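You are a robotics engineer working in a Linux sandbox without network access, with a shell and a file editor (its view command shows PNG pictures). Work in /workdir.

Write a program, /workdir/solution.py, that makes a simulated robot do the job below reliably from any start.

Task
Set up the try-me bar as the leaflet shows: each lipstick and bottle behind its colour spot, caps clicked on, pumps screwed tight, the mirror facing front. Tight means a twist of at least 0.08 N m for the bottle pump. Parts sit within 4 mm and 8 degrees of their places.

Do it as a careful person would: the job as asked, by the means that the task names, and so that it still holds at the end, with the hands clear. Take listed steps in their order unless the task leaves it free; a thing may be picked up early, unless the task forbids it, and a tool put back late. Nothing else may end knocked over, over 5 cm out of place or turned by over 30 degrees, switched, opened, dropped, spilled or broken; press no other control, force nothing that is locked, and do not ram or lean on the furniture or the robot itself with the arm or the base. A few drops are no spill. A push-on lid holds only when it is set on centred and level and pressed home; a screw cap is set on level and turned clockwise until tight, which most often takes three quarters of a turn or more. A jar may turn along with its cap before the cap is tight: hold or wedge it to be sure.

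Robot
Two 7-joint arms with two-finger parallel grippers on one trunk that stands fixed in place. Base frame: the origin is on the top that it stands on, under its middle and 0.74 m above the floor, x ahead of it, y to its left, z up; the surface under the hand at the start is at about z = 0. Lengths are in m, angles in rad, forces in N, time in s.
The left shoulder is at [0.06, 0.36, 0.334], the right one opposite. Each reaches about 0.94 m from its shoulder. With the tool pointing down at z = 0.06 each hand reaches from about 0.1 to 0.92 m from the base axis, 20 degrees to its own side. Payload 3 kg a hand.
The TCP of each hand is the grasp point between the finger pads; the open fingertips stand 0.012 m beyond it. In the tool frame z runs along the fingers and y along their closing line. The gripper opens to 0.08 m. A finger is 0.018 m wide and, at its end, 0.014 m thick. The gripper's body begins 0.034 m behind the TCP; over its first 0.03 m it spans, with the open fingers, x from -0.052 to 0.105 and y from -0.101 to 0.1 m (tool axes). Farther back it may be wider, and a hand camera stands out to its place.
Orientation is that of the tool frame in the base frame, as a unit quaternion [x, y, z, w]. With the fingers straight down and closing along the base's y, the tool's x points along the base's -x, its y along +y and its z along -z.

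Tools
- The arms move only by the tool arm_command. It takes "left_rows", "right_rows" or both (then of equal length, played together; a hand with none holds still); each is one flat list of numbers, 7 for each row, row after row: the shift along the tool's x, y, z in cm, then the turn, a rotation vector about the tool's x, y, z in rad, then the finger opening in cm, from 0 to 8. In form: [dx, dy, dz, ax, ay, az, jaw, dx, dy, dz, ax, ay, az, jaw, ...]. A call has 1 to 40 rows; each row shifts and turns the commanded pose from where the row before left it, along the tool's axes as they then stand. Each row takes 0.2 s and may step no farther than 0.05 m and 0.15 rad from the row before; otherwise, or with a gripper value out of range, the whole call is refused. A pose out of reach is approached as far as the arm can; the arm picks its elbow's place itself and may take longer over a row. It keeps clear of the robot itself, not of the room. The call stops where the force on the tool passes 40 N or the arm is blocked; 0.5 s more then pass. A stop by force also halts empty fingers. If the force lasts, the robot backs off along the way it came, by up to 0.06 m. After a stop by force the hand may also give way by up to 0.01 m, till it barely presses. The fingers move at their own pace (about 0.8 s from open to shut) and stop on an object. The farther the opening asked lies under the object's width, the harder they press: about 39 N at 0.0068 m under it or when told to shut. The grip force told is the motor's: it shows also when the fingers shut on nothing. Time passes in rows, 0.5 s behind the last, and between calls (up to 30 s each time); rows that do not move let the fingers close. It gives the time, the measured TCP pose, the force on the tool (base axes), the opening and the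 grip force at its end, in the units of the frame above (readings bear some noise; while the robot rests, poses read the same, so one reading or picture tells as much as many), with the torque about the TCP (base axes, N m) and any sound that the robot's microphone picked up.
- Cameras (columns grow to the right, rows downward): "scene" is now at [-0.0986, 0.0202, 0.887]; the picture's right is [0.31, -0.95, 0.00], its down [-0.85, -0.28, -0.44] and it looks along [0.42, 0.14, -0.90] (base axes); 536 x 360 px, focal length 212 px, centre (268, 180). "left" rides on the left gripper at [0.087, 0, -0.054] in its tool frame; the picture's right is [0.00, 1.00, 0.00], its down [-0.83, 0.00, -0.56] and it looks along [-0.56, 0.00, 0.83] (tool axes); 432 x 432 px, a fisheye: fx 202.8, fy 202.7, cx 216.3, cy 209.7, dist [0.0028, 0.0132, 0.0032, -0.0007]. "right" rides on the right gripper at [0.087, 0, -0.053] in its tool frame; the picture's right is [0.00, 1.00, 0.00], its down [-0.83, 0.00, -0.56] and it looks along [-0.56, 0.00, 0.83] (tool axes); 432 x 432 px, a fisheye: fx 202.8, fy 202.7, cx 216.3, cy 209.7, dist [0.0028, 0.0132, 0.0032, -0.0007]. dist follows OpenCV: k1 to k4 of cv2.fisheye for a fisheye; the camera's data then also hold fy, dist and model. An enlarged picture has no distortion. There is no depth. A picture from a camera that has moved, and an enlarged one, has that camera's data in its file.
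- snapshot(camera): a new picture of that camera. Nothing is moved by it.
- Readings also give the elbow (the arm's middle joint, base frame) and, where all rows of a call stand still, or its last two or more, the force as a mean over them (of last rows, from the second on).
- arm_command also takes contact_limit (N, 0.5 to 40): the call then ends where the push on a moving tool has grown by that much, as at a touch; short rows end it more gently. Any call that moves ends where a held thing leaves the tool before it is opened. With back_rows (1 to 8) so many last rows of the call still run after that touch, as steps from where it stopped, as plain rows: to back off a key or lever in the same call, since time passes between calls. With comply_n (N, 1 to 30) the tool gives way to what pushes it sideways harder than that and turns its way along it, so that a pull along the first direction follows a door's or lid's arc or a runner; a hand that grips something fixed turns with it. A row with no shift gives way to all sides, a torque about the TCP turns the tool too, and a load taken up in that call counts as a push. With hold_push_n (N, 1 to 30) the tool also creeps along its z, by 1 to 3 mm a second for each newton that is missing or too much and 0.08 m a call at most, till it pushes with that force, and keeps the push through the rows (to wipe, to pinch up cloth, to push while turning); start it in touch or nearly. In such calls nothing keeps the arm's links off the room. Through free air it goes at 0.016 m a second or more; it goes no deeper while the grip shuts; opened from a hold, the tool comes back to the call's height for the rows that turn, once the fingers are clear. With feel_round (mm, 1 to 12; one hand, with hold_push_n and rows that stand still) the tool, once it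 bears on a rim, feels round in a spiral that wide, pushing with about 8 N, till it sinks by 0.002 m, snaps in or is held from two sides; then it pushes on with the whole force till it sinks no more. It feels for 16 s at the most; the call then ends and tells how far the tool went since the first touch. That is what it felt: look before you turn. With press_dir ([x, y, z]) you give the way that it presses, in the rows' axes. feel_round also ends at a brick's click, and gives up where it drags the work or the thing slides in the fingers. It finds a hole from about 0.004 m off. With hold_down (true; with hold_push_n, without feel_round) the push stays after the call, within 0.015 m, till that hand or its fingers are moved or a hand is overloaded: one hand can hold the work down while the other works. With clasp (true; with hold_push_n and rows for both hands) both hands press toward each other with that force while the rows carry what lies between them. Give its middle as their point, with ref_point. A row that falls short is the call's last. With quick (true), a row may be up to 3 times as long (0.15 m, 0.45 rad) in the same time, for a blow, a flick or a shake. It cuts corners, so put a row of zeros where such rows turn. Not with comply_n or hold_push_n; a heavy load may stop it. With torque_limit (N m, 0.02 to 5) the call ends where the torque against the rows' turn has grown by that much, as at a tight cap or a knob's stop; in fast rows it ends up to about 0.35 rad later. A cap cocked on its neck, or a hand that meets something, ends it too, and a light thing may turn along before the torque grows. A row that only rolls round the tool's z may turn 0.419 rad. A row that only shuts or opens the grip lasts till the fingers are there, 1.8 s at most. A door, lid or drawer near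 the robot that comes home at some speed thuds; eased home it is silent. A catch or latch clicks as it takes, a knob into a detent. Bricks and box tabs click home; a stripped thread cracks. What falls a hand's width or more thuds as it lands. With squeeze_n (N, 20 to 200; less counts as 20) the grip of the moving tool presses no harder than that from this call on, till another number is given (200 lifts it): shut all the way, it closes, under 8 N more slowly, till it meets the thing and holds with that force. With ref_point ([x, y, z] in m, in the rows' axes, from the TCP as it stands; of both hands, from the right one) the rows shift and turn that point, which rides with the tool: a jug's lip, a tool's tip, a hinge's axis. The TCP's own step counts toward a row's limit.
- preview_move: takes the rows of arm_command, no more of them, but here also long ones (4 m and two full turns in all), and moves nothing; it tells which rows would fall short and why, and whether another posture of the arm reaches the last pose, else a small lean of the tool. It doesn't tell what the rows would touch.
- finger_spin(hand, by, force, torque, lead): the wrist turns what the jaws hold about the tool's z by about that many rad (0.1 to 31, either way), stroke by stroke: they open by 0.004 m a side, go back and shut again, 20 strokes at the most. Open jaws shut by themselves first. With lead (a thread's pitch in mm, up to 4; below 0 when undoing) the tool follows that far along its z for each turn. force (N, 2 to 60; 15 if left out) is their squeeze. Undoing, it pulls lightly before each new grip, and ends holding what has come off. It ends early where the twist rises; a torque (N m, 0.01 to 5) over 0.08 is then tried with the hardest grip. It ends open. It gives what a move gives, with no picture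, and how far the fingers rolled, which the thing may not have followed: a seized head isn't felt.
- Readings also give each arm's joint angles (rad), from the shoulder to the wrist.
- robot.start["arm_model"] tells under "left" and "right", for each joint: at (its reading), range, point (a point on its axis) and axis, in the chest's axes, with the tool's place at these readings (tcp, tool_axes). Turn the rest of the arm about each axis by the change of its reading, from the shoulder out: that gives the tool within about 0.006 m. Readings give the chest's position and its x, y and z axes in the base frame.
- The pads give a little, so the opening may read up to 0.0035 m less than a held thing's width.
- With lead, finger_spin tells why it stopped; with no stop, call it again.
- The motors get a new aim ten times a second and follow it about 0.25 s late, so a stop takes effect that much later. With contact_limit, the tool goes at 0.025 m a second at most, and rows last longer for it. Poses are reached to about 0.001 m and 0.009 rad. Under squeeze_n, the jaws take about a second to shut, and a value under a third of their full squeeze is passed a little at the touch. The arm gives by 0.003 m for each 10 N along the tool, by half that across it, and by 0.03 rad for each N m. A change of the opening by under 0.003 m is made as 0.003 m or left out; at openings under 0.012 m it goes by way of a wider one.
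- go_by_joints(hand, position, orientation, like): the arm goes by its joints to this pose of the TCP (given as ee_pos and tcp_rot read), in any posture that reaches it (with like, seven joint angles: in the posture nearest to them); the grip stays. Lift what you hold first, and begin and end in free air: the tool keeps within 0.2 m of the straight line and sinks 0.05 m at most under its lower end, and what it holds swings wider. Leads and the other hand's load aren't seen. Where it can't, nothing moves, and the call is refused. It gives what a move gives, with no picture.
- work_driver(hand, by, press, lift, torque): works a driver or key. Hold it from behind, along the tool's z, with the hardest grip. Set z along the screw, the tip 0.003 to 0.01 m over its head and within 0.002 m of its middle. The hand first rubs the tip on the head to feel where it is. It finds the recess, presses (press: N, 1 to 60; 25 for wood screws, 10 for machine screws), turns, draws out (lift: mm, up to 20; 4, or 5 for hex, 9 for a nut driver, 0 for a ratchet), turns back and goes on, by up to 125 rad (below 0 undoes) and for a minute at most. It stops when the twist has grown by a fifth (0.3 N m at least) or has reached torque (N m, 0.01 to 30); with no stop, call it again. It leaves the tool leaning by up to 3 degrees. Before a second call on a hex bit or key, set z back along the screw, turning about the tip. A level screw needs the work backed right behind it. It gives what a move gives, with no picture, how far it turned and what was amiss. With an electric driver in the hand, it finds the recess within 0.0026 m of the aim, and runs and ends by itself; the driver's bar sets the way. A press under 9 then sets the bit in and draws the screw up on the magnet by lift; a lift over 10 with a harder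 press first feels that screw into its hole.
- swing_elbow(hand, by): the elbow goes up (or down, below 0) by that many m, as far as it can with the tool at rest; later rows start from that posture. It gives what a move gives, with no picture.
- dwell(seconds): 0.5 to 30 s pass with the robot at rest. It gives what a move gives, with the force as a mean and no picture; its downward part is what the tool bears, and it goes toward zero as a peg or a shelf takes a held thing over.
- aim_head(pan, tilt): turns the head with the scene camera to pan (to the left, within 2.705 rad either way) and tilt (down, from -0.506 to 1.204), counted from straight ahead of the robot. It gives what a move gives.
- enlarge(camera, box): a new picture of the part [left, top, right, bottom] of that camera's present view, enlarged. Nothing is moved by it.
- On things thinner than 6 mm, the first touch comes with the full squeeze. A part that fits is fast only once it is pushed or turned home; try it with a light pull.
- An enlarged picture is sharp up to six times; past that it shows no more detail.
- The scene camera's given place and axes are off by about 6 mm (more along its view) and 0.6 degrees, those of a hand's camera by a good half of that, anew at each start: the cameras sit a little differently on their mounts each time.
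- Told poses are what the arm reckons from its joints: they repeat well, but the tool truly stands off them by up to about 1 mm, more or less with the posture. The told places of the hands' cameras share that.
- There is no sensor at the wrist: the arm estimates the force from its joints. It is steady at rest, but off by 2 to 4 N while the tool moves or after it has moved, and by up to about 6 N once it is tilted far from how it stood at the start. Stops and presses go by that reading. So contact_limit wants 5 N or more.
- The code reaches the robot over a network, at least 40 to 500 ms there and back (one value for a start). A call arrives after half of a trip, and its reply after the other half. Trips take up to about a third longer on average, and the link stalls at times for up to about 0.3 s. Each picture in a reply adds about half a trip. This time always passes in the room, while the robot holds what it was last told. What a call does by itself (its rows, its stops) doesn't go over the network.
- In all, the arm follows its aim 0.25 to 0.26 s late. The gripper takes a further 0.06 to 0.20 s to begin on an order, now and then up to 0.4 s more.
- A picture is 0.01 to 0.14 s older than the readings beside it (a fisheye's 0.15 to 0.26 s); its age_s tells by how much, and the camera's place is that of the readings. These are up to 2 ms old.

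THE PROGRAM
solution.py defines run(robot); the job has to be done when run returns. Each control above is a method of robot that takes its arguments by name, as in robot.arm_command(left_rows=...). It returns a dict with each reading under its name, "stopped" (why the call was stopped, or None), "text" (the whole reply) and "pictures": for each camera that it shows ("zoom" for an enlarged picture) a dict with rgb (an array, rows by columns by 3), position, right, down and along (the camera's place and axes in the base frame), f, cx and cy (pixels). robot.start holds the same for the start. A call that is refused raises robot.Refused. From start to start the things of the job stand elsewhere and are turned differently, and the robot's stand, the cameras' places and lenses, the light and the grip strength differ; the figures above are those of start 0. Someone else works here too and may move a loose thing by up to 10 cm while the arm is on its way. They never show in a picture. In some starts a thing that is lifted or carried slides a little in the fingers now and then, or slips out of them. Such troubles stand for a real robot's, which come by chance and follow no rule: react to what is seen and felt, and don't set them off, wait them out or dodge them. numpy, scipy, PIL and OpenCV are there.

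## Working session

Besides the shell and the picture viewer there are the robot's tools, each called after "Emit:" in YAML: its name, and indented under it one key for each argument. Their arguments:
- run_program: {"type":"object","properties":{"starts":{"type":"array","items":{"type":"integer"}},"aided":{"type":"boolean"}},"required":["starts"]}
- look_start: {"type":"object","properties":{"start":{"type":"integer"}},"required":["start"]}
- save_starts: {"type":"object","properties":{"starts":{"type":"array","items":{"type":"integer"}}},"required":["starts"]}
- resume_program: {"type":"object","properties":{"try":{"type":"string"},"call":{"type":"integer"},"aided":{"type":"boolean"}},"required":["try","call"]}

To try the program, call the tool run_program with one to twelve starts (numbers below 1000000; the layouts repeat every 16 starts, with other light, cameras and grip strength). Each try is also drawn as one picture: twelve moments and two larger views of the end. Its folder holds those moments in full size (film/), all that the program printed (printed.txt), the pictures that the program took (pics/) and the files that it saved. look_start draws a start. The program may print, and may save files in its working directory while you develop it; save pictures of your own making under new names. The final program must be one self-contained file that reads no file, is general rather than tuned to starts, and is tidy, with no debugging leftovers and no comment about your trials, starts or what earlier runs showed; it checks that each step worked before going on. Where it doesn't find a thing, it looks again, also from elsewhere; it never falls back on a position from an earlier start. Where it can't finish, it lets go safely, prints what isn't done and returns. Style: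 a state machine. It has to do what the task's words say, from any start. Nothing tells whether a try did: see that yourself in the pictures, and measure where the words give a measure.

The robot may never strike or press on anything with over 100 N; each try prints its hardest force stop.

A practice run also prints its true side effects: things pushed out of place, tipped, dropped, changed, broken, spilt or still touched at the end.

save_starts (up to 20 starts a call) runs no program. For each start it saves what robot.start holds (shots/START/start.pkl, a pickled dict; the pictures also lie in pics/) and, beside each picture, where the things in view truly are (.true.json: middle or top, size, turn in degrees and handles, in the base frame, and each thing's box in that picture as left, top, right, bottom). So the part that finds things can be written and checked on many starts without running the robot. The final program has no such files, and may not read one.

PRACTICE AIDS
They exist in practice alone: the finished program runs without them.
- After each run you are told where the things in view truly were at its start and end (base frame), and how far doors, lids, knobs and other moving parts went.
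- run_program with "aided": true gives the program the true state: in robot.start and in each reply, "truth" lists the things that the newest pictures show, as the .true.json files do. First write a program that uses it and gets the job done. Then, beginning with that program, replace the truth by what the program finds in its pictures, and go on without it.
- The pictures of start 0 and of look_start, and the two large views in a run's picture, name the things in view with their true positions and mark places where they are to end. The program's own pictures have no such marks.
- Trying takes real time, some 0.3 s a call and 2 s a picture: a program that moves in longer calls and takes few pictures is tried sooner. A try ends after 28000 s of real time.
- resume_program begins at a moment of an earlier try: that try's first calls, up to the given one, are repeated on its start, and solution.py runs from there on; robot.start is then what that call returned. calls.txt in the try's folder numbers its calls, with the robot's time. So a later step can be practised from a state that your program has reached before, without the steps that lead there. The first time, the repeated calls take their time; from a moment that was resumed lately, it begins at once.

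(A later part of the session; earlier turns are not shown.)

```bash
cd /workdir; cat src/p5*
```

```text
# ---------------------------------------------------------------- finding things

CELL = 5 * MM
TABLE_TOP = np.dstack(np.meshgrid(np.arange(0.06, 0.72, CELL), np.arange(-0.58, 0.62, CELL), 0.0))
ROOM = TABLE_TOP[:, :, None] + np.outer(np.arange(12, 130, 15), (0, 0, MM))
ALIKE_AGAIN, ALIKE, ALIKE_FALLEN, ALIKE_PERHAPS, ALIKE_STILL = 0.52, 0.42, 0.36, 0.28, 0.12


def peaks(response, apart, floor, most):
    """The rows and the columns of the highest local maxima."""
    rows, columns = np.nonzero((response >= cv2.dilate(response, disc(apart))) & (response > floor))
    order = np.argsort(-response[rows, columns])[:most]
    return rows[order], columns[order]


def find_bar(view):
    """The bar's pose, from its pattern of bright spots on black, or None."""
    cell, low, high = 2 * MM, TABLE_TOP[0, 0], TABLE_TOP[-1, -1]
    grid = np.dstack(np.meshgrid(np.arange(low[0], high[0], cell), np.arange(low[1], high[1], cell), BAR_TOP * MM))
    plan = sample(view.tone, view.project(grid)).max(-1)
    spotty = (cv2.erode(plan, disc(3)) - cv2.dilate(plan, disc(8) - np.pad(disc(7), 1))).clip(0)
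    near_spot = np.minimum(cv2.dilate(spotty, disc(2)), 0.3)
    best, most = None, 1.3
    for a, b in itertools.permutations(grid[peaks(blurred(spotty, 1.5), 5, 0.02, 40)][:, :2], 2):
        if abs(norm(b - a) - norm(SPOT_PLACES[3] - SPOT_PLACES[0])) < 10 * MM:
            T = upright(*(a + b) / 2, yaw=np.arctan2(*(b - a)[::-1])) @ upright(y=-SPOT_PLACES[0, 1])
            score = sample(near_spot, (apply(T, SPOT_PLACES) - low)[:, :2] / cell).sum()
            if score > most:
                best, most = T, score
    return None if best is None else fit_resting([view], BAR.shape, best, 4 * MM)


def find_leaflet(view):
    guesses = [upright(0.5, 0, 0, yaw * DEG) @ LEAFLET.stance for yaw in range(-114, -65, 2)]
    T = search_edges([view], LEAFLET.shape, guesses, spread_over(0.3, 6 * MM, (0.6, 0, 0)), 3 * MM)
    return fit_edges([view], LEAFLET.shape, T, reaches=(6, 4, 2))


def find_wall(view, leaflet):
    """The pose of the wall, from its foot line; if that does not show, it may be right behind the leaflet."""
    nearest, view = upright(LEAFLET.shape.around(leaflet, 0)[:, 0].max()), view.behind([(LEAFLET.shape, leaflet)])
    T = search_edges([view], WALL, [nearest], np.outer(np.arange(-5, 100), (2 * MM, 0, 0)), 2 * MM)
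    T = fit_edges([view], WALL, T, (1, 0, 0, 0, 0, 1), (4, 3))
    return T @ upright(-6 * MM) if outline_share([view], WALL, T) > 0.5 else nearest


def spots_seen(view, bar, reach):
    """The bar's spots that the view shows clearly: the place of each on the bar, and its pixel."""
    bar = fit_resting([view], BAR.shape, bar, 2 * reach)
    for spot in (Shape([spot], period=0) for spot in SPOTS):
        T = fit_resting([view], spot, bar, reach)
        if outline_share([view], spot, T) > 0.55:
            yield spot.middle, view.project(apply(T, spot.middle))


def calibrate(camera, views, bar, doubt):
    """Mends the camera, and its views, from the bar's spots. Returns the bar's pose, which may be off by doubt."""
    def bar_at(x):
        return bar @ upright(x[6], x[7], 0, x[8])

    def misses(x):
        for view in views:
            view.camera = view.told @ pose(x[:3], x[3:6])
        return np.concatenate([x[:3] / (6 * MM), x[3:6] / (0.6 * DEG), x[6:] / doubt,
                               *((view.project(apply(bar_at(x), spot)) - pixel) * view.pixel(apply(bar, spot)) / (0.3 * MM)
                                 for view, spot, pixel in sights)])

    best = np.zeros(9)
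    for reach in (15 * MM, 6 * MM, 3 * MM):
        sights = [(view, *sight) for view in views for sight in spots_seen(view, bar_at(best), reach)]
        best = least_squares(misses, best, x_scale=MM, loss="soft_l1", f_scale=reach / MM).x
        met = (norm(misses(best)[9:].reshape(-1, 2)) < 3).sum()
    if met < 3.5 * len(views):
        raise Setback(f"the {camera.name} camera does not show the bar well enough")
    colours = np.concatenate([view.rgb[::4, ::4].reshape(-1, 3) for view in views])
    camera.mend = pose(best[:3], best[3:6])
    camera.white[:] = np.median(colours[colours.sum(1) > np.median(colours.sum(1))], 0)
    return bar_at(best)


def spot_order(views, bar, kinds, spots):
    """The kinds in the order of the spots that have their colours."""
    spots = apply(bar, spots)
    matches = [sum(kind.paint.matches(view, spots) * view.shows(spots) for view in views) for kind in kinds]
    return [kinds[k] for k in linear_sum_assignment(np.log(np.transpose(matches) + 1e-9), maximize=True)[1]]


def painted_places(views, kind):
    """The places on the table over which the views agree that this kind's paint shows."""
    levels, paint, most = np.linspace(*kind.painted, 4) * MM + kind.stance[2, 3], kind.paint, 40
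    found, count = np.zeros((2, *TABLE_TOP.shape[:2]))
    for view, level in itertools.product(views, levels):
        framed = view.frames(TABLE_TOP + (0, 0, level))
        found[framed] += paint.matches(view, TABLE_TOP[framed] + (0, 0, level))
        count += framed
    return TABLE_TOP[peaks(blurred(found / (count + len(levels) / 2), 1), 5, 0.06, most)]


def likeness(views, kind, T):
    """How well the views bear out that a thing of this kind has about the pose T, from 0 to 1."""
    share = np.mean([outline_share([view], kind.shape, fit_edges([view], kind.shape, T, reaches=(2, 1)))
                     for view in views])
    if kind.paint is None:
        return share
    axis = apply(T, np.outer(np.linspace(*kind.painted, 12), (0, 0, MM)))
    faces = [axis + 0.35 * kind.width * unit(np.cross(np.cross(T[:3, 2], view.eye - axis), T[:3, 2])) for view in views]
    return share * np.sqrt(0.1 + 1.8 * np.mean([kind.paint.matches(*pair) for pair in zip(views, faces)]))


def right_way_round(views, T, before):
    """Of the four poses in which the mirror fills the same room as in the pose T, the one that puts its glass
    where the views show it; in doubt, the one that is turned least from the pose before."""
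    def score(T):
        total, points = np.sum(T[:3, :3] * before[:3, :3]) / 4, apply(T, MIRROR_FACE)
        for view in views:
            behind, shown = unit(view.eye - points.mean(0)) @ T[:3, 1], view.shows(points)
            pink = (behind > 0) | (MIRROR_GLASS.distance(MIRROR_FACE[shown]) > 5 * MM)
            total += behind ** 2 * (2 * pink - 1) @ (MIRROR.badge.matches(view, points[shown]) - 0.5)
        return total

    middle = pose(MIRROR.shape.middle)
    return max([T, *(T @ middle @ pose(turn=np.pi * axis) @ inverse(middle) for axis in np.eye(3))], key=score)


@functools.lru_cache
def attitudes(kind):
    """The ways in which a fallen thing may be turned, as poses that put its first badged point at the origin."""
    rolls = np.arange(0, max(kind.shape.period - DEG, DEG), (15 if kind is MIRROR else 30) * DEG)
    leans = np.arange(0, 136 if kind in BOTTLES else 181, 15) * DEG
    return [upright(yaw=yaw) @ pose(turn=(lean, 0, 0)) @ upright(yaw=roll) @ pose(-kind.badged[0])
            for lean, roll in itertools.product(leans, rolls)
            for yaw in np.linspace(0, 2 * np.pi, max(round(28 * np.sin(lean)), 1), endpoint=False)]


def fallen_guesses(views, kind, room, votes, lead):
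    """The likeliest poses of a thing whose badge shows near the lead, going by the votes over the room."""
    shape, cell = kind.shape, room[1, 0, 0, 0] - room[0, 0, 0, 0]
    stride = round(norm(shape.high - shape.low) / (25 * cell))
    votes = ndimage.maximum_filter(votes, 3 if stride > 1 else 1)
    near = norm(room - lead) < max(np.ptp(kind.badged, axis=0)) + 25 * MM
    near &= ndimage.maximum_filter(votes, 9) > 0.5 * votes[near].max()
    anchors = room[::stride, ::stride, ::stride][near[::stride, ::stride, ::stride]]
    shares, guesses = [], []
    for T in attitudes(kind):
        cells = np.int32((apply(T, kind.badged) + anchors[:, None] - room[0, 0, 0]) / cell + 0.5)
        foot = anchors[:, 2] + apply(T, shape.skin(6 * MM))[:, 2].min()
        share = votes[tuple(cells.clip(0, np.array(votes.shape) - 1).T)].mean(0)
        shares.append(share * (foot > -stride * cell) * (foot < 62 * MM))
    least = 0.7 * np.max(shares, initial=0)
    for T, share in zip(attitudes(kind), shares):
        best = [k for k in np.argsort(-share)[:400] if share[k] > least]
        if best:
            scores = edge_scores(views, shape, pose(anchors[best[0]]) @ T, anchors[best] - anchors[best[0]],
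                                 max(stride * cell / 2, 1.2 * MM)) * np.sqrt(share[best])
            guesses.append((scores.max(), pose(anchors[best][scores.argmax()]) @ T))
    return [T for _, T in sorted(guesses, key=lambda guess: -guess[0])[:16]]


def settled(shape, T):
    """The pose T, made level if it nearly is, and put down on the table, the rest or the bar if it is near one."""
    steepest = max(np.concatenate([T[:3, :3].T, -T[:3, :3].T]), key=lambda axis: axis[2])
    if steepest[2] > np.cos(4 * DEG):
        middle = pose(apply(T, shape.middle))
        T = middle @ pose(turn=np.cross(steepest, (0, 0, 1))) @ inverse(middle) @ T
    foot = apply(T, shape.skin(2 * MM))[:, 2].min()
    rise = min((level - foot for level in (0, REST.shape.high[2], BAR.shape.high[2])), key=abs)
    return raised(T, rise) if abs(rise) < 5 * MM else T


def fit_fallen(views, kind, T, before):
    """Fits a thing that had the pose before, and may now lie any way. Returns its likeness and its pose."""
    def share(T):
        return np.mean([outline_share([view], shape, T) for view in views])

    shape = kind.shape
    for k, reach in enumerate(np.geomspace(norm(shape.high - shape.low) / (16 * MM), 0.6, 8)):
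        T = fit_edges(views, shape, T, (1, 1, 1, 1, 1, shape.period > 0), [reach], T @ pose(shape.middle))
        if kind is MIRROR and k % 3 == 1:
            T = right_way_round(views, T, before)
    if shape.period == 0:
        T = T @ upright(yaw=np.arctan2(T[2, 1], T[2, 0]))
    level = fit_edges(views, shape, settled(shape, T), reaches=(4, 2.5, *FINE) if kind is MIRROR else FINE)
    if share(level) > share(T) - 0.05 or np.abs(apply(level - T, shape.corners)[:, 2]).max() < 2.5 * MM:
        T = level
    badge = np.mean([kind.badge.matches(view, apply(T, kind.badged)) for view in views])
    alike = share(T) * np.sqrt(min(1.5 * badge, 1))
    if lean_of(T) < 4 * DEG:
        alike = max(alike, likeness(views, kind, T) * ALIKE_FALLEN / ALIKE_AGAIN)
    return alike * (apply(T, shape.skin(2 * MM))[:, 2].min() > -4 * MM), T


@dataclass(eq=False)
class Thing:
    """A thing on the table. While it is lost or in a hand, its pose is None and trace is its last pose.

    moves counts how often it was moved aside, misses how often it was sought in vain.
    """
    kind: Kind
    pose: np.ndarray = None
    trace: np.ndarray = None
    moves: int = 0
    misses: int = 0

    def lose(self):
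        if self.pose is not None:
            self.pose, self.trace = None, self.pose

    @property
    def fallen(self):
        return lean_of(self.pose) > 7 * DEG or abs(self.pose[2, 3] - self.kind.stance[2, 3]) > 5 * MM


class Table:
    """What is known to be where, and the room that other, unknown things take up."""

    def __init__(self):
        self.things = [Thing(kind) for kind in (BAR, LEAFLET, *BOTTLES[::-1], *LIPSTICKS, HOLDER, PUMP, PUMP,
                                                MIRROR, REST, POT, CAP, CAP, CAP, CAP)]
        self.bar, self.leaflet = self.things[:2]
        self.cluttered, self.clutter = None, np.zeros((0, 3))

    def known(self, kind):
        return [thing for thing in self.things if thing.kind is kind and thing.pose is not None]

    def lost(self, kind):
        return [thing for thing in self.things if thing.kind is kind and thing.pose is None]

    def screens(self, *but):
        return [(thing.kind.shape, thing.pose) for thing in self.things if thing.pose is not None and thing not in but]

    def fits(self, thing, T):
        """Whether the other things leave room for this thing's middle in the pose T."""
        shape = thing.kind.shape
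        core = apply(T, shape.solids[0].middle)
        return all(other.distance(apply(inverse(at), core)) > 0.6 * shape.solids[0].half.min()
                   for other, at in self.screens(thing)) or thing.kind in (MIRROR, REST)

    def showing(self, views, thing, T):
        """The sharpest few views that would show most of the thing in the pose T."""
        shape = thing.kind.shape.solids[0]
        body = apply(T, corners_of(shape.middle - 0.7 * shape.half, shape.middle + 0.9 * shape.half))
        views = [view.behind(self.screens(thing)) for view in views
                 if view.frames(body).all() and view.pixel(body[0]) < 1.7 * MM]
        views = sorted((view for view in views if view.shows(body).sum() >= 4), key=lambda view: view.pixel(body[0]))
        return views[:3]

    def measure(self, views, thing, T, reach, turns=(0,)):
        """Looks for the thing near the pose T. Returns its likeness (None if hidden) and its pose."""
        views = self.showing(views, thing, T)
        if not views:
            return None, T
        T = fit_resting(views, thing.kind.shape, T, reach, turns)
        seen = right_way_round(views, T, T) if thing.kind is MIRROR else T
        if seen[2, 2] < 0 and thing.trace is not None:
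            return 0, T
        if seen[:3, 1] @ T[:3, 1] < 0:
            T = fit_resting(views, MIRROR.shape, upright(*T[:2, 3], 0, yaw_of(T) + np.pi) @ MIRROR.stance, 10 * MM)
        return likeness(views, thing.kind, T), T

    def share_seen(self, views, thing, T):
        """How much of the thing's outline the sharpest few views show near the pose T."""
        shape = thing.kind.shape
        views = [view.behind(self.screens(thing)) for view in views if view.frames(apply(T, shape.corners)).mean() > 0.7]
        views = sorted((view for view in views if len(view.outline(shape, T)[0]) > 25), key=lambda view: view.pixel(T[:3, 3]))
        if not views or (thing.kind is MIRROR and right_way_round(views, T, T) is not T):
            return 0
        return np.mean([outline_share([view], shape, fit_resting([view], shape, T, MM)) for view in views[:3]])

    def strange_room(self, views):
        """For each place and level, the share of the views that show something unknown there."""
        votes = np.zeros((*ROOM.shape[:-1], 2))
        for view in views:
            framed = view.frames(ROOM)
            votes[framed] += sample(view.behind(self.screens()).strange(), view.project(ROOM[framed]))
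        return votes[..., 1] / (votes[..., 0] + 0.15)

    def guesses(self, views, thing):
        """Poses near which a lost thing may stand, likeliest first, each with a reach and turns to search."""
        kind, turns = thing.kind, np.arange(0, thing.kind.shape.period + DEG, 8 * DEG)
        if kind.paint is None and thing.trace is not None:
            yield thing.trace, 0.11, turns
        if kind is PUMP:
            for holder, seat in itertools.product(self.known(HOLDER), PUMP_SEATS):
                yield holder.pose @ upright(seat) @ kind.stance, 5 * MM, turns
        elif kind is HOLDER:
            for place in painted_places(views, PUMP):
                yield pose(place), 44 * MM, turns
        elif kind is MIRROR:
            for place in painted_places(views, kind):
                T = pose(place) @ kind.stance
                near = [view for view in views if view.shows(apply(T, MIRROR_IN_REST.corners)).mean() > 0.6]
                yield fit_resting(near[:4], MIRROR_IN_REST, T, 48 * MM, np.arange(0, 360, 8) * DEG), 5 * MM, [0]
        elif kind is REST:
            for mirror in self.known(MIRROR):
                yield upright(*mirror.pose[:2, 3], 0, yaw_of(mirror.pose)), 5 * MM, [0]
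        elif kind is CAP:
            filled = self.strange_room(views)[..., :3].mean(-1)
            for place in TABLE_TOP[peaks(blurred(filled, 1.4) - blurred(filled, 4), 4, 0.1, 40)]:
                yield pose(place), 14 * MM, turns
        else:
            for place in painted_places(views, kind):
                yield pose(place), 14 * MM, turns

    def search(self, views):
        """Looks all over the views for lost things that stand upright; a doubtful find is only a trace."""
        for kind in dict.fromkeys(thing.kind for thing in self.things[2:] if thing.pose is None):
            lost = self.lost(kind)
            finds = (self.measure(views, lost[0], *guess) for guess in self.guesses(views, lost[0])
                     if self.fits(lost[0], guess[0]))
            finds = list(itertools.islice((find for find in finds if find[0] is not None), 2 + 3 * len(lost)))
            for alike, T in sorted(finds, key=lambda find: -find[0]):
                if lost and alike > ALIKE_PERHAPS and self.fits(lost[0], T):
                    thing = lost.pop()
                    thing.pose = T
                    if alike < (ALIKE if thing.trace is None or kind.badge is None else ALIKE_AGAIN):
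                        thing.lose()

    def badge_votes(self, views, kind, points):
        """For each point, how well the views agree that this kind's badge shows there, on no known thing."""
        coloured = [*self.screens(self.bar, *self.known(REST), *self.known(HOLDER)), (Shape(SPOTS), self.bar.pose)]
        found, count = np.zeros((2, *points.shape[:-1]), np.float32)
        for view in views:
            framed = view.frames(points)
            unexplained = sample(view.behind(coloured).unexplained(), view.project(points[framed]))
            found[framed] += unexplained * kind.badge.matches(view, points[framed])
            count[framed] += unexplained
        return (found - 0.5).clip(0) / (count + 0.5)

    def leads(self, views, thing):
        """The few points where a lost thing is likeliest to be."""
        room = TABLE_TOP[:, :, None] + on_axis(*range(4, 85, 6))
        votes = ndimage.gaussian_filter(self.badge_votes(views, thing.kind, room), 0.7)
        traces = [] if thing.trace is None else [apply(thing.trace, thing.kind.shape.middle)]
        for trace in traces:
            votes /= 1 + (norm((room - trace)[..., :2]) / 0.3) ** 2
        rows, columns = peaks(votes.max(-1), 10, 0.02, 3)
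        return [*room[rows, columns, votes[rows, columns].argmax(-1)], *traces]

    def clear_share(self, thing, T):
        """The share of the thing's surface that would lie outside of the other things in the pose T."""
        skin = apply(T, thing.kind.shape.skin(6 * MM))
        return np.all([shape.distance(apply(inverse(at), skin)) > -3 * MM for shape, at in self.screens(thing)], 0).mean()

    def identify(self, views, thing, lead):
        """Takes the pose of a lost thing, whichever way it lies, from close views of the lead."""
        kind, half = thing.kind, norm(thing.kind.shape.high - thing.kind.shape.low)
        cell = max(half / 42, 2 * MM)
        ticks = [np.arange(low, high, cell) for low, high in zip((*lead[:2] - half, 0), (*lead[:2] + half, 0.14))]
        room = np.stack(np.meshgrid(*ticks, indexing="ij"), -1)
        votes, views = self.badge_votes(views, kind, room), [view.behind(self.screens()) for view in views]
        before = np.eye(4) if thing.trace is None else thing.trace
        finds = [fit_fallen(views, kind, T, before) for T in fallen_guesses(views, kind, room, votes, lead)]
        alike, T = max(((alike * self.clear_share(thing, T), T) for alike, T in finds),
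                       key=lambda find: find[0], default=(0, None))
        self.last = alike, T
        if alike > ALIKE_FALLEN:
            thing.pose = T

    def review(self, views, things, least):
        """Loses those of the things that the views should show, but show with less than this likeness."""
        for thing in things:
            showing = self.showing(views, thing, thing.pose)
            if showing and likeness(showing, thing.kind, thing.pose) < least:
                thing.lose()

    def review_bar(self, views):
        """Finds the bar again if it has moved."""
        poses = itertools.chain([self.bar.pose], map(find_bar, views[::-1]))
        self.bar.pose = next((T for T in poses if T is not None and self.share_seen(views, self.bar, T) > 0.5), self.bar.pose)

    def map_clutter(self, views):
        """Notes the room that bulky unknown things take up, less what has become known since."""
        if self.cluttered is None:
            self.cluttered = np.minimum.accumulate(self.strange_room(views) > 0.6, -1)
        filled = ndimage.binary_opening(self.cluttered, np.ones((4, 4, 1)))
        for shape, T in self.screens():
            filled[filled] = shape.distance(apply(inverse(T), ROOM[filled])) > 25 * MM
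        bulky = ndimage.binary_opening(filled, np.ones((7, 7, 1)))
        self.cluttered = ndimage.binary_propagation(bulky, mask=filled)
        self.clutter = ROOM[self.cluttered] + (0, 0, 15 * MM)
```

```bash
cd /workdir; cat src/p6*
```

```text
# ---------------------------------------------------------------- planning

TILTS = np.array([0, 12, -12, 24, 36, 48]) * DEG
SIDE_TILTS = np.outer((1, -1), (34, 42, 50, 58, 74, 90, 106, 122, 138)).ravel() * DEG
ACROSS = upright(yaw=np.pi / 2)
JAW_SLACK, NEARLY_SHUT = 10 * MM, 1 * MM
LONGEST_ROLL, LONGEST_PUSH, RUN_UP = 20 * MM, 0.16, 3.5 * MM
STROKE = 1.0
STOP_COST, OUT_OF_REACH = 6, 60
WORK_AREA = Block(396, 1076, -100, 100, x=375, y=15)


@dataclass(eq=False)
class Place:
    """Where a thing belongs. seat is its pose in the bar's frame. Counted from there, it enters at the
    height entry, has to be well centred at the height rim, and rests at the height loose till it is
    fastened to the thing in the place on."""
    kind: Kind
    seat: np.ndarray
    entry: float
    rim: float
    loose: float = 0.0
    on: "Place" = None
    thing: Thing = None
    done: bool = False
    setbacks: int = 0

    @property
    def name(self):
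        return f"{self.kind.name} of the {self.on.name}" if self.on else self.kind.name


ASIDE = Place(None, None, 10 * MM, 16 * MM)
IN_REST = Place(None, None, 18 * MM, 18 * MM)
ROLLED, PUSHED = Place(None, None, 0, 0), Place(None, None, 0, 0)


def leaflet_steps(views, bar):
    """The places of the bar, step by step in the leaflet's order."""
    def pocket(kind, x, y, floor):
        depth = (BAR_TOP - floor) * MM
        return Place(kind, upright(x * MM, y * MM, floor * MM), depth, depth)

    bottles = [pocket(kind, x, 40, 10) for kind, x in zip(spot_order(views, bar, BOTTLES, SPOT_PLACES[4:]), BOTTLE_COLUMNS)]
    lipsticks = [pocket(kind, x, -28, 16)
                 for kind, x in zip(spot_order(views, bar, LIPSTICKS, SPOT_PLACES[:4]), LIPSTICK_COLUMNS)]
    pumps = [Place(PUMP, raised(bottle.seat, 62 * MM), 59 * MM, 11.3 * MM, 6 * MM, bottle) for bottle in bottles]
    caps = [Place(CAP, raised(lipstick.seat, 36 * MM), 35 * MM, 15 * MM, on=lipstick) for lipstick in lipsticks]
    return [bottles, pumps, [pocket(POT, 112, 40, 12)], [pocket(MIRROR, 36, 52, 10)], lipsticks, caps]


class Relief:
    """How high the given points stand over each place of the table, with wider and wider margins."""

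    CELL, LOW, SIZE = 2 * MM, np.array([-0.1, -0.8]), np.array([500, 800])
    ASIDE = np.array([2, 4, 6, 10, 16, 24]) * MM
    ABOVE = np.array([1, 2, 3, 6, 12, 20]) * MM
    COSTS = np.array([np.inf, 12, 6, 3, 2, 1])

    def __init__(self, points):
        layers = [np.zeros(self.SIZE, np.float32)]
        np.maximum.at(layers[0], self.cells(points), np.float32(points[:, 2]))
        for more in np.diff(self.ASIDE, prepend=0):
            layers.append(cv2.dilate(layers[-1], disc(round(more / self.CELL))))
        self.layers = np.dstack(layers[1:])

    def cells(self, points):
        return tuple(np.int32((points[:, :2] - self.LOW) / self.CELL).clip(0, self.SIZE - 1).T)

    def sunk(self, points):
        """For each margin aside, how far the points reach under the relief."""
        return (self.layers[self.cells(points)] - points[:, 2:]).max(0, initial=-1)

    def rise(self, points):
        """How far the points have to rise to be well clear."""
        return max(self.sunk(points)[-1], 45 * MM - points[:, 2].min()) + self.ABOVE[-1]

    def crowding(self, T, opening):
        """A cost for the hand in the pose T that grows as it nears things; infinite where it would touch."""
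        skin = hand_shape(round(opening / MM)).skin(8 * MM)
        points, tips = apply(T, skin), skin[:, 2] > 0
        near = (self.sunk(points[tips]) > -MM) | (self.sunk(points[~tips]) > -self.ABOVE)
        return self.COSTS[near].sum()

    def free_spots(self):
        """Places within easy reach that have much free table round them, well apart from each other."""
        places = TABLE_TOP[WORK_AREA.distance(TABLE_TOP) < -20 * MM]
        room = self.CELL * ndimage.distance_transform_edt(self.layers[..., 0] == 0)[self.cells(places)]
        while room.max() > 40 * MM:
            yield places[room.argmax()]
            room *= norm(places - places[room.argmax()]) > 0.13

    def blinds(self, T, point):
        """Whether something hides the point from the camera of a hand in the pose T."""
        return self.sunk(np.linspace((T @ CAMERA_MOUNT)[:3, 3], point, 30)[:-9])[0] > 0


def strain(arm, T):
    """A cost for the pose T, or for each of many, that grows towards the arm's limits; infinite beyond them."""
    distance, bearing, twist = arm.posture(T)
    lean, cant = np.arccos(-T[..., 2, 2].clip(-1, 1)), np.abs(T[..., 2, 1])
    outward = np.arcsin((T[..., 0, 2] * np.cos(bearing) + T[..., 1, 2] * np.sin(bearing)).clip(-1, 1))
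    nearest = np.maximum(WRIST_NEAREST - WRIST_ASIDE * (1 - np.cos(outward)), 0.11 + 0.55 * outward)
    spare = np.min([distance - nearest, (WRIST_FARTHEST - distance) / 5, (WRIST_TWIST - np.abs(twist)) / 10], 0)
    across = (-arm.sign * bearing - 1 + 1.2 * (lean - 0.5).clip(0)).clip(0)
    cost = 1.5 * np.exp(-spare / 0.025) + (6 + 30 * (lean - 0.5).clip(0)) * across + 10 * np.maximum(lean - 0.85, cant)
    for D, doubt in arm.doubts:
        cost += doubt * np.exp(-(((T - D)[..., :3, :] / (0.6, 0.6, 0.6, 25 * MM)) ** 2).sum((-2, -1)))
    beyond = (spare < 0) | (arm.wall_room(T) < 0) | (lean > 62 * DEG) | (cant > 0.45) | (cost > 0.7 * OUT_OF_REACH)
    return np.where(beyond, np.inf, cost)


def side_holds(kind):
    """The ways to hold a thing from the side: the tool's point and tilt, and a cost. The fingertips reach
    well past its axis, or only so far that they stay clear of what it lies on."""
    for (rank, height), tilt in itertools.product(enumerate(kind.waists), SIDE_TILTS):
        tips = 12 * MM * abs(np.sin(tilt)) + 9 * MM * abs(np.cos(tilt))
        for past in {min(kind.width / 2 - 1.5 * MM, tips), 8 * MM if kind is MIRROR else min(kind.width / 2 - 3 * MM, tips)}:
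            yield ACROSS @ upright(np.sign(tilt) * (tips - past), z=height * MM), tilt, 16 + 2 * rank + 0.5 * abs(past / MM - 8)
        if kind is MIRROR:
            yield upright(np.sign(tilt) * 22 * MM, z=height * MM), tilt, 14 + 2 * rank


@functools.lru_cache
def holds(kind, fallen=False):
    """The ways to hold a thing of this kind: the tool's pose in the thing's frame, each with a cost."""
    ways = [(upright(z=height * MM), tilt, rank + 1.5 * rank ** 2 + 8 * abs(tilt))
            for rank, height in enumerate(kind.grips) for tilt in TILTS]
    ways += [(ACROSS @ point, tilt, cost + 8) for point, tilt, cost in ways if kind is MIRROR]
    ways += side_holds(kind) if fallen else []
    hand, found = hand_shape(round(WIDE_OPEN / MM)), []
    for (point, tilt, cost), side in itertools.product(ways, (0, np.pi) if kind is MIRROR else (0,)):
        hold = upright(yaw=side) @ point @ DOWN @ pose(turn=(0, tilt, 0))
        if hand.distance(apply(inverse(hold), kind.shape.skin(2 * MM))).min() > 1.5 * MM:
            found.append((hold, cost + (tilt < 0)))
    return found


def span(kind, hold):
    """The width of the thing between the fingers."""
    return 2 * kind.shape.high[0] if kind is MIRROR and abs(hold[0, 1]) > 0.5 else kind.width


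@functools.lru_cache
def spins(kind):
    """The turns about its own axis that make no difference to a thing of this kind."""
    step = 2 * np.pi if kind is MIRROR else kind.shape.period or 15 * DEG
    return np.array([upright(yaw=yaw) for yaw in np.arange(0, 2 * np.pi - DEG, step)])


@dataclass
class Plan:
    """How a thing gets to the pose goal of a place; hold is the tool's pose in the thing's frame.
    With no goal, the thing is fastened where it is."""
    cost: float
    arm: Arm
    thing: Thing
    hold: np.ndarray
    place: Place
    goal: np.ndarray = None
    tries: int = 0

    @property
    def width(self):
        return span(self.thing.kind, self.hold)

    @property
    def opening(self):
        return NEARLY_SHUT if self.place in (ROLLED, PUSHED) else min(self.width + JAW_SLACK, WIDE_OPEN)


def lying_poses(thing, spot):
    """The poses in which a thing may be laid down on this spot, with the same side up as now."""
    over = np.copysign(np.pi / 2, thing.pose[2, 1])
    lying = pose((0, 0, thing.kind.width / 2), (over, 0, 0)) @ pose(-thing.kind.shape.middle)
    return [upright(*spot, yaw * DEG) @ lying for yaw in range(0, 360, 30)]


def rolling_touches(thing, way):
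    """The tool's poses with the shut fingertips on top of a round thing, ready to roll it this way, with costs."""
    shape, hand = thing.kind.shape, hand_shape(round(NEARLY_SHUT / MM)).skin(4 * MM)
    own, tips = Relief(apply(thing.pose, shape.skin(1.5 * MM))), hand[hand[:, 2] > 0]
    for turn in spins(thing.kind) @ DOWN:
        ahead = (apply(turn, tips) @ way).max() - 15 * MM
        T = pose(apply(thing.pose, shape.solids[0].middle) + ahead * way) @ turn
        yield raised(T, own.sunk(apply(T, tips))[0]), 8 * abs(np.prod(way @ turn[:3, :2]))


def pushing_touches(thing, way):
    """The tool's poses with the shut fingertips just behind a thing, ready to push it this way, with costs."""
    shape, hand = thing.kind.shape, hand_shape(round(NEARLY_SHUT / MM)).skin(4 * MM)
    middle, skin = apply(thing.pose, shape.solids[0].middle), apply(thing.pose, shape.skin(2 * MM))
    level = max(skin[:, 2].min(), 0) + (2 if thing.kind in (MIRROR, PUMP) else 4) * MM
    left, fingers = np.cross((0, 0, 1), way), hand[hand[:, 2] > -30 * MM]
    for yaw, tilt, aside in itertools.product(np.arange(0, 360, 15) * DEG, (0, 0.45, -0.45), (0, -0.8, 0.8)):
        half = (9 + 6 * abs(np.cos(yaw))) * MM
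        T = upright(*middle + aside * half * left, np.arctan2(way[1], way[0]) + yaw) @ DOWN @ pose(turn=(0, tilt, 0))
        T = raised(T, level - apply(T, fingers)[:, 2].min())
        points, face = apply(T, fingers), skin[np.abs((skin - T[:3, 3]) @ left) < half + 8 * MM]
        ahead = (face @ way).min() - (points[points[:, 2] < skin[:, 2].max()] @ way).max() - RUN_UP
        yield pose(ahead * way) @ T, 8 * (abs(aside) + abs(tilt) + abs(np.sin(2 * yaw))) + 45 * MM / half


def stroke(place, shift):
    """How the fingertips move to roll or to push a thing on by this shift."""
    return 1.5 * shift - (0, 0, MM) if place is ROLLED else shift + RUN_UP * unit(shift)


class Planner:
    """Plans what the arms can do with a thing, among the others that the relief shows."""

    def __init__(self, arms, relief, thing):
        self.arms, self.relief, self.thing = arms, relief, thing
        self.spins, self.holds, self.costs = spins(thing.kind), holds(thing.kind, thing.fallen), {}
        self.from_above = [abs(hold[2, 2]) < 0.3 for hold, _ in self.holds]

    def hand_costs(self, poses, opening):
        """The cost of having the hand in each of the poses, for each arm."""
        costs = np.array([strain(arm, poses) for arm in self.arms])
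        for k in np.flatnonzero(costs.min(0) < np.inf):
            crowding = self.relief.crowding(poses[k], opening)
            costs[:, k] += crowding + 3 * (crowding < np.inf and self.relief.blinds(poses[k], poses[k, :3, 3] - (0, 0, 24 * MM)))
        for arm, k in np.argwhere((costs < np.inf) & (poses[:, 2, 2] > -0.99)):
            if self.relief.sunk(self.arms[arm].underside(poses[k]))[-1] > -5 * MM:
                costs[arm, k] = np.inf
        return costs

    def grasp_costs(self, T):
        """The cost of having the open hand round the thing in the pose T, for each arm, hold and spin."""
        if T.tobytes() not in self.costs:
            self.costs[T.tobytes()] = np.stack(
                [awkward / 2 + self.hand_costs(T @ self.spins @ hold, span(self.thing.kind, hold) + JAW_SLACK)
                 for hold, awkward in self.holds], 1)
        return self.costs[T.tobytes()]

    def carries(self, *stages):
        """The plans to bring the thing on by way of one stop, a place and a pose, of each stage. Each plan is for
        the first move and bears the cost of all. At the last stop the camera is best kept in front."""
        taking, onward = self.grasp_costs(self.thing.pose), None
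        if taking.min() == np.inf or not all(stages):
            return []
        for stage in stages[::-1]:
            giving = np.array([self.grasp_costs(raised(T, place.loose)) for place, T in stage])
            if onward is None:
                giving += [2 * (1 + (self.spins @ hold)[:, 1, 0]) for hold, _ in self.holds]
            else:
                giving += STOP_COST + (giving + onward).min((1, 2, 3), keepdims=True)
            onward = giving.min((0, 3), keepdims=True)
        costs, plans = taking.min(-1) + giving.min(-1), []
        for stop, arm, way in np.argwhere(costs < np.inf):
            (place, goal), (hold, _) = stages[0][stop], self.holds[way]
            taken, given = self.spins[[taking[arm, way].argmin(), giving[stop, arm, way].argmin()]]
            plans.append(Plan(costs[stop, arm, way], self.arms[arm], self.thing, taken @ hold, place,
                              goal @ given @ inverse(taken)))
        return plans

    def beds(self, *more):
        """The stops at which the thing can be laid down: on the free spots of the table, and on these."""
        skin = self.thing.kind.shape.skin(6 * MM)
        return [(ASIDE, T) for spot in (*self.relief.free_spots(), *more) for T in lying_poses(self.thing, spot)
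                if self.relief.sunk(apply(T, skin))[-2] < 2 * MM]

    def clear_runs(self, way):
        """The distances that the lying thing can go this way and then be taken from above, each after its cost."""
        shape, T, relief = self.thing.kind.shape, self.thing.pose, self.relief
        skin, under = apply(T, shape.skin(4 * MM)) + (0, 0, MM), apply(T, [shape.solids[0].middle])
        under[0, 2] = skin[:, 2].min() - 5 * MM
        skin = skin[relief.layers[relief.cells(skin)][:, 2] < skin[:, 2]]
        for distance in np.arange(8 * MM, LONGEST_PUSH, 8 * MM):
            if not len(skin) or relief.sunk(skin + distance * way)[0] > 0 or relief.sunk(under + distance * way)[0] < 0:
                break
            if WORK_AREA.distance(under + distance * way) <= max(WORK_AREA.distance(under), 0):
                yield self.grasp_costs(pose(distance * way) @ T)[:, self.from_above].min() + distance / (8 * MM), distance

    def shifts(self):
        """The plans to bring a lying thing that the fingers cannot get round to free ground."""
        T = self.thing.pose
        if np.sin(lean_of(T)) < 0.5 or self.grasp_costs(T)[:, self.from_above].min() < np.inf:
            return
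        for angle in range(0, 360, 30):
            way = apply(upright(yaw=angle * DEG), unit(T[:3, 2] * (1, 1, 0)))
            cost, distance = min(self.clear_runs(way), default=(np.inf, 0))
            place, touches = PUSHED, pushing_touches
            if angle % 90:
                cost, distance = 1.5 * cost + 10, min(distance, 2 * LONGEST_ROLL)
            elif angle % 180 and not self.thing.kind.shape.period:
                place, touches, distance = ROLLED, rolling_touches, min(distance, LONGEST_ROLL)
            for touch, awkward in touches(self.thing, way) if cost < np.inf else ():
                track = np.linspace(touch, pose(stroke(place, distance * way)) @ touch, int(distance / (12 * MM)) + 2)
                costs = cost + awkward + self.hand_costs(track, NEARLY_SHUT).max(1)
                yield from (Plan(total, arm, self.thing, inverse(T) @ touch, place, pose(distance * way) @ T)
                            for arm, total in zip(self.arms, costs) if total < np.inf)

    def fastenings(self, place):
        """The plans to grip the thing, which sits loose in this place, with room for the strokes."""
        (hold, _), thing = self.holds[0], self.thing
        sweep = np.array([upright(yaw=-share * STROKE) @ hold for share in np.linspace(-0.2, 1.6, 7)])
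        for spin in self.spins:
            costs = self.hand_costs(thing.pose @ spin @ sweep, place.kind.width + JAW_SLACK).mean(1)
            yield from (Plan(cost, arm, thing, spin @ hold, place) for arm, cost in zip(self.arms, costs) if cost < np.inf)
```

```bash
cd /workdir; sed -n 1,290p src/p7*
```

```text
# ---------------------------------------------------------------- the job

BAR_VANTAGES = ((0.04, 0.08, 0.27, 30), (0.02, -0.06, 0.21, 0), (0, 0.07, 0.2, -90),
                (0.02, -0.1, 0.29, -90), (-0.02, 0, 0.23, -150))
VANTAGES = (((0.21, 0.08), (0.3, 0.08, -80)), ((0.52, 0.17), (0.42, 0.14, 0)), ((0.38, 0.42), (0.42, 0.3, 70)),
            ((0.38, 0.42), (0.55, 0.29, 105)), ((0.36, 0.22), (0.42, 0.34, -100)), ((0.38, 0.42), (0.48, 0.6, -91)))
NUDGES = np.array([(0, 0), (1.2, 0), (-1.2, 0), (0.5, 1.1), (-0.5, -1.1), (0.7, -1.1), (-0.7, 1.1),
                   (2.2, 0.5), (-2.2, -0.5), (2.2, -0.7), (-2.2, 0.7)]) * MM
OVER_GRIP, HOVER = 45 * MM, 4 * MM
STILL_SEATED, NEWLY_SEATED = 0.41, 0.52
EASY = 16
MOVES_PER_THING, MISSES_PER_THING, SETBACKS_PER_PLACE, SETBACKS_IN_ALL = 10, 6, 9, 30

State = enum.Enum("State", "CALIBRATE SURVEY EXAMINE CHOOSE PREPARE APPROACH TOUCH REACH SHIFT GRIP CARRY SET_DOWN SEAT "
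                           "CLICK SCREW RELEASE INSPECT RECOVER VERIFY FINISH END")


def patch(x, y, half):
    return corners_of((x - half, y - half, 0), (x + half, y + half, 0.06))


def vantage(arm, T):
    """A pose within easy reach in which the hand points down from about the upright pose T."""
    return arm.within_reach(upright(np.clip(T[0, 3], 0.22, 0.55), *T[1:3, 3], yaw_of(T)) @ DOWN)


def overlook(T):
    return raised(T, 0.28 - T[2, 3])


class Job:
    """The state machine: each state is the method of its name, which returns the next state.

    views are those of the last survey; in_hand is the pose of the carried thing in the tool's frame.
    """

    def __init__(self, robot):
        self.rig, self.table = Rig(robot), Table()
        self.steps, self.views = [], []
        self.plan = self.in_hand = None
        self.surveys = self.setbacks = 0

    def run(self):
        state = State.CALIBRATE
        while state is not State.END:
            try:
                state = getattr(self, state.name.lower())()
            except (Setback, self.rig.robot.Refused) as setback:
                print(f"{state.name.lower()}: {setback}")
                self.setbacks += 1
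                state = State.END if state is State.FINISH else State.RECOVER
        undone = [place.name for place in self.places if not place.done] if self.steps else ["everything"]
        print("Not done: " + ", ".join(undone) if undone else "The try-me bar is set up.")

    # ---- states

    def calibrate(self):
        """Finds the bar, mends the three cameras on its spots and reads the spots' colours."""
        self.find_backdrop()
        bar = self.table.bar.pose = self.seek_bar()
        views = []
        for arm in self.rig.arms:
            views += self.bar_views(arm, BAR_VANTAGES)
            bar = calibrate(arm.camera, views[-len(BAR_VANTAGES):], bar, 0.05)
        self.make_way()
        views.append(self.rig.look(BAR.shape.around(bar, 20 * MM)))
        self.table.bar.pose = calibrate(self.rig.camera, views[-1:], bar, 1e-5)
        self.steps = leaflet_steps(views, bar)
        return State.SURVEY

    def survey(self):
        """Looks over the whole table, each time from other sides, for what has moved or is lost."""
        views = self.views = list(self.hand_views())
        self.find_backdrop()
        views.append(self.rig.look(*(corners_of((x, y, 0), (x + 0.22, y + 0.4, 0.04))
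                                     for x in (0.09, 0.29, 0.49) for y in (-0.53, -0.15, 0.23))))
        self.table.review_bar(views)
        self.table.review(views, self.loose_things(), ALIKE_PERHAPS)
        self.review_places(views, [place for place in self.places if place.thing])
        self.table.search(views)
        self.review_places(views, [place for place in self.places if not place.thing])
        self.table.map_clutter(views)
        return State.EXAMINE

    def examine(self):
        """Looks from close by wherever the survey hints at a thing that is still lost, as it may lie there."""
        lost = [thing for thing in self.table.things if thing.pose is None and thing.kind.badge]
        for thing in (thing for thing in lost if thing.misses < MISSES_PER_THING):
            if not any(self.look_round(thing, lead) for lead in self.table.leads(self.views, thing)):
                thing.misses += 1
        self.table.map_clutter(self.views)
        for thing in lost:
            if thing.pose is None and thing.misses < MISSES_PER_THING / 2:
                raise Setback(f"the {thing.kind.name} is not in sight")
        return State.CHOOSE

    def choose(self):
        """Plans the next move of the first step that is still open."""
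        self.plan = None
        for step in self.steps:
            places = [place for place in step if not place.done and place.setbacks < SETBACKS_PER_PLACE
                      and (place.on is None or place.on.done)]
            if places:
                plans = next(filter(None, self.options(places)), None)
                if plans:
                    self.plan = min(plans, key=lambda plan: plan.cost)
                    return State.PREPARE
                for place in places:
                    place.setbacks += 3
                self.table.cluttered = None
                raise Setback(f"the {places[0].kind.name} is not in sight, or not in reach")
        return State.VERIFY

    def prepare(self):
        """Brings the arm into play and makes sure that it can go all the way."""
        plan, arm = self.plan, self.plan.arm
        ends = [T @ plan.hold for T in (plan.thing.pose, plan.goal) if T is not None]
        self.make_way(arm)
        arm.swing(np.mean([arm.posture(T)[1] for T in ends]))
        there = [*self.way(arm, arm.aim, overlook(ends[0]), None, 0.2), *steps_between(overlook(ends[0]), ends[0], 0.1)]
        onward = self.way(arm, ends[0], ends[-1], (plan.thing.kind.shape, inverse(plan.hold)), 0.2)
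        if arm.reaches(there + onward):
            return State.APPROACH
        arm.doubts.append((ends[-1] if arm.reaches(there) else ends[0], OUT_OF_REACH))
        return State.CHOOSE

    def approach(self):
        """Goes over the thing and makes sure that it and its neighbours are still there."""
        arm, thing, hold = self.plan.arm, self.plan.thing, self.plan.hold
        arm.jaw = self.plan.opening
        self.travel(arm, overlook(thing.pose @ hold))
        near = [other for other in self.loose_things() if gap(other.pose, thing.pose) < 0.2 and not other.fallen]
        self.table.review([arm.look(patch(*thing.pose[:2, 3], 0.11))], near, ALIKE_STILL)
        for other in near:
            if other.pose is None:
                raise Setback(f"the {other.kind.name} is no longer where it was")
        return State.TOUCH if self.plan.place is ROLLED else State.REACH

    def touch(self):
        """Sets the fingertips lightly on a lying thing."""
        if abs(self.plan.arm.sink_to(self.centre()[2, 3], 8 * MM)) > 6 * MM:
            raise Setback(f"the fingertips did not meet the {self.plan.thing.kind.name}")
        return State.SHIFT

    def reach(self):
        """Centres the fingers over the thing and lowers them beside it."""
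        arm, thing, goal = self.plan.arm, self.plan.thing, self.centre()
        if arm.sink_to(goal[2, 3] + 2 * MM * thing.fallen) > 2.5 * MM:
            raise Setback(f"the hand met something beside the {thing.kind.name}")
        arm.settle(goal)
        if self.plan.place is PUSHED:
            return State.SHIFT
        return State.SCREW if self.plan.goal is None and thing.kind is PUMP else State.GRIP

    def shift(self):
        """Rolls or pushes a lying thing gently towards free ground."""
        arm, place, shift = self.plan.arm, self.plan.place, (self.plan.goal - self.plan.thing.pose)[:3, 3]
        arm.play(steps_between(arm.aim, pose(stroke(place, shift)) @ arm.aim, max(2.5 * MM, norm(shift) / 35)),
                 contact_limit=15 if place is ROLLED else 9)
        if place is PUSHED:
            arm.move(pose(-4 * MM * unit(shift)) @ arm.aim)
        arm.move(raised(arm.aim, 60 * MM))
        return State.INSPECT

    def grip(self):
        """Shuts the fingers on the thing and sees how it sits between them."""
        arm, thing, shape = self.plan.arm, self.plan.thing, self.plan.thing.kind.shape
        self.rig.heard = ""
        arm.grip(0, thing.kind.squeeze)
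        if abs(arm.opening - self.plan.width) > 4 * MM:
            raise Setback(f"the fingers did not close on the {thing.kind.name}")
        if self.plan.goal is None:
            return State.CLICK
        self.in_hand = inverse(self.plan.hold)
        T = arm.tool @ self.in_hand
        T = raised(T, thing.pose[2, 3] - T[2, 3])
        view = arm.look(shape.around(T, 12 * MM)).behind(self.table.screens(thing))
        T = search_edges([view], shape, [T], spread_over(3.2 * MM, 0.8 * MM), 0.4 * MM)
        thing.pose = fit_edges([view], shape, T, (1, 1, 0, 0, 0, 0))
        self.in_hand = inverse(arm.tool) @ thing.pose
        thing.lose()
        return State.CARRY

    def carry(self):
        """Brings the thing over its place."""
        plan = self.plan
        self.travel(plan.arm, raised(plan.goal, plan.place.entry + 20 * MM) @ inverse(self.in_hand))
        return State.SET_DOWN if plan.place is ASIDE else State.SEAT

    def set_down(self):
        """Lowers the thing till the table bears it."""
        if self.plan.arm.sink_to((self.plan.goal @ inverse(self.in_hand))[2, 3], 6 * MM) > ASIDE.rim:
            raise Setback(f"the {self.plan.thing.kind.name} meets something above the table")
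        return State.RELEASE

    def seat(self):
        """Lines the thing up with its place by sight, then tries round about till it goes all the way down."""
        arm, place = self.plan.arm, self.plan.place
        in_hand = self.measure_load()
        goal = self.measure_goal() @ inverse(in_hand)
        arm.move(raised(goal, place.entry + HOVER))
        if arm.sink_to(goal[2, 3] + place.rim + HOVER) < HOVER:
            for nudge in NUDGES:
                shift = apply(upright(yaw=yaw_of(goal)), (*nudge, place.rim + HOVER))
                arm.settle(pose(shift) @ goal, in_hand[:3, 3])
                if arm.sink_to(goal[2, 3] + place.loose, 5 * MM) < 0.6 * (place.rim - place.loose):
                    return State.CLICK if place.kind is CAP else State.RELEASE
        raise Setback(f"the {self.plan.thing.kind.name} does not go down into its place")

    def click(self):
        """Presses the cap till it snaps home; one that stays silent a second time was home already."""
        for force in (14, 19, 25):
            if "snap" not in self.rig.heard:
                self.plan.arm.feel_down(12 * MM, force)
        if "snap" in self.rig.heard or self.plan.goal is None:
            self.join(self.plan.thing, self.plan.place)
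        return State.RELEASE

    def screw(self):
        """Turns the pump, stroke by stroke, till it is tight."""
        arm, start = self.plan.arm, self.plan.arm.aim
        for _ in range(24):
            reply = self.rig.act("finger_spin", hand=arm.side, by=STROKE, force=20, torque=0.13, lead=3)
            arm.aim = arm.tool
            if reply["stopped"]:
                break
            arm.move(raised(start, arm.tool[2, 3] - start[2, 3]))
        if "torque asked for" not in str(reply["stopped"]):
            raise Setback("the pump did not get tight")
        self.plan.place.done = True
        return State.RELEASE

    def release(self):
        """Opens the fingers as wide as there is room, so that the thing clings to neither, and lifts them off it."""
        arm, relief = self.plan.arm, self.relief(self.plan.thing)
        openings = (self.plan.opening + more * MM for more in (14, 10, 6, 0))
        arm.grip(min(openings, key=lambda opening: max(relief.crowding(arm.aim, opening), 6)))
        arm.move(raised(arm.aim, 60 * MM))
        return State.INSPECT

    def inspect(self):
        """Makes sure that the thing has stayed where it was put."""
        arm, thing, place, self.in_hand = self.plan.arm, self.plan.thing, self.plan.place, None
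        if place in self.places:
            place.thing = thing
            self.review_places([arm.look(thing.kind.shape.around(self.seat_of(place), 15 * MM))], [place])
            if place.thing is None or (self.plan.goal is None and not place.done):
                raise Setback(f"the {thing.kind.name} is off its place")
            return State.CHOOSE
        thing.pose = self.plan.goal
        thing.moves += 1
        if place is ASIDE and not thing.fallen:
            self.look_closely(arm, thing)
        elif not self.look_round(thing, apply(thing.pose, thing.kind.shape.middle)):
            raise Setback(f"the {thing.kind.name} is not where it was put")
        return State.CHOOSE

    def recover(self):
        """With the thing still in the hand, tries once more, then puts it back; else lets go and takes stock."""
        plan, self.plan = self.plan, None
        in_hand, self.in_hand = self.in_hand, None
        if plan:
            arm = plan.arm
            plan.tries += 1
            plan.place.setbacks += 1
            if in_hand is not None:
                arm.grip(0, plan.thing.kind.squeeze)
            if in_hand is not None and arm.holding:
                arm.doubts.append((plan.goal @ plan.hold, 8))
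                if plan.tries == 2:
                    plan.place, plan.goal = ASIDE, plan.thing.trace
                if plan.tries < 5:
                    self.plan, self.in_hand = plan, in_hand
                    return State.CARRY
                arm.sink_to(0)
            elif plan.thing.pose is not None:
                arm.doubts.append((plan.thing.pose @ plan.hold, 8))
            if arm.jaw == 0:
                arm.grip(arm.opening + JAW_SLACK)
            arm.move(raised(arm.aim, max(0.2 - arm.aim[2, 3], 0)))
            arm.grip(WIDE_OPEN)
        if self.setbacks > SETBACKS_IN_ALL:
            return State.FINISH
        return State.SURVEY if self.steps else State.CALIBRATE

    def verify(self):
        """Makes sure that all that was done still holds."""
        done = [place for place in self.places if place.done]
```

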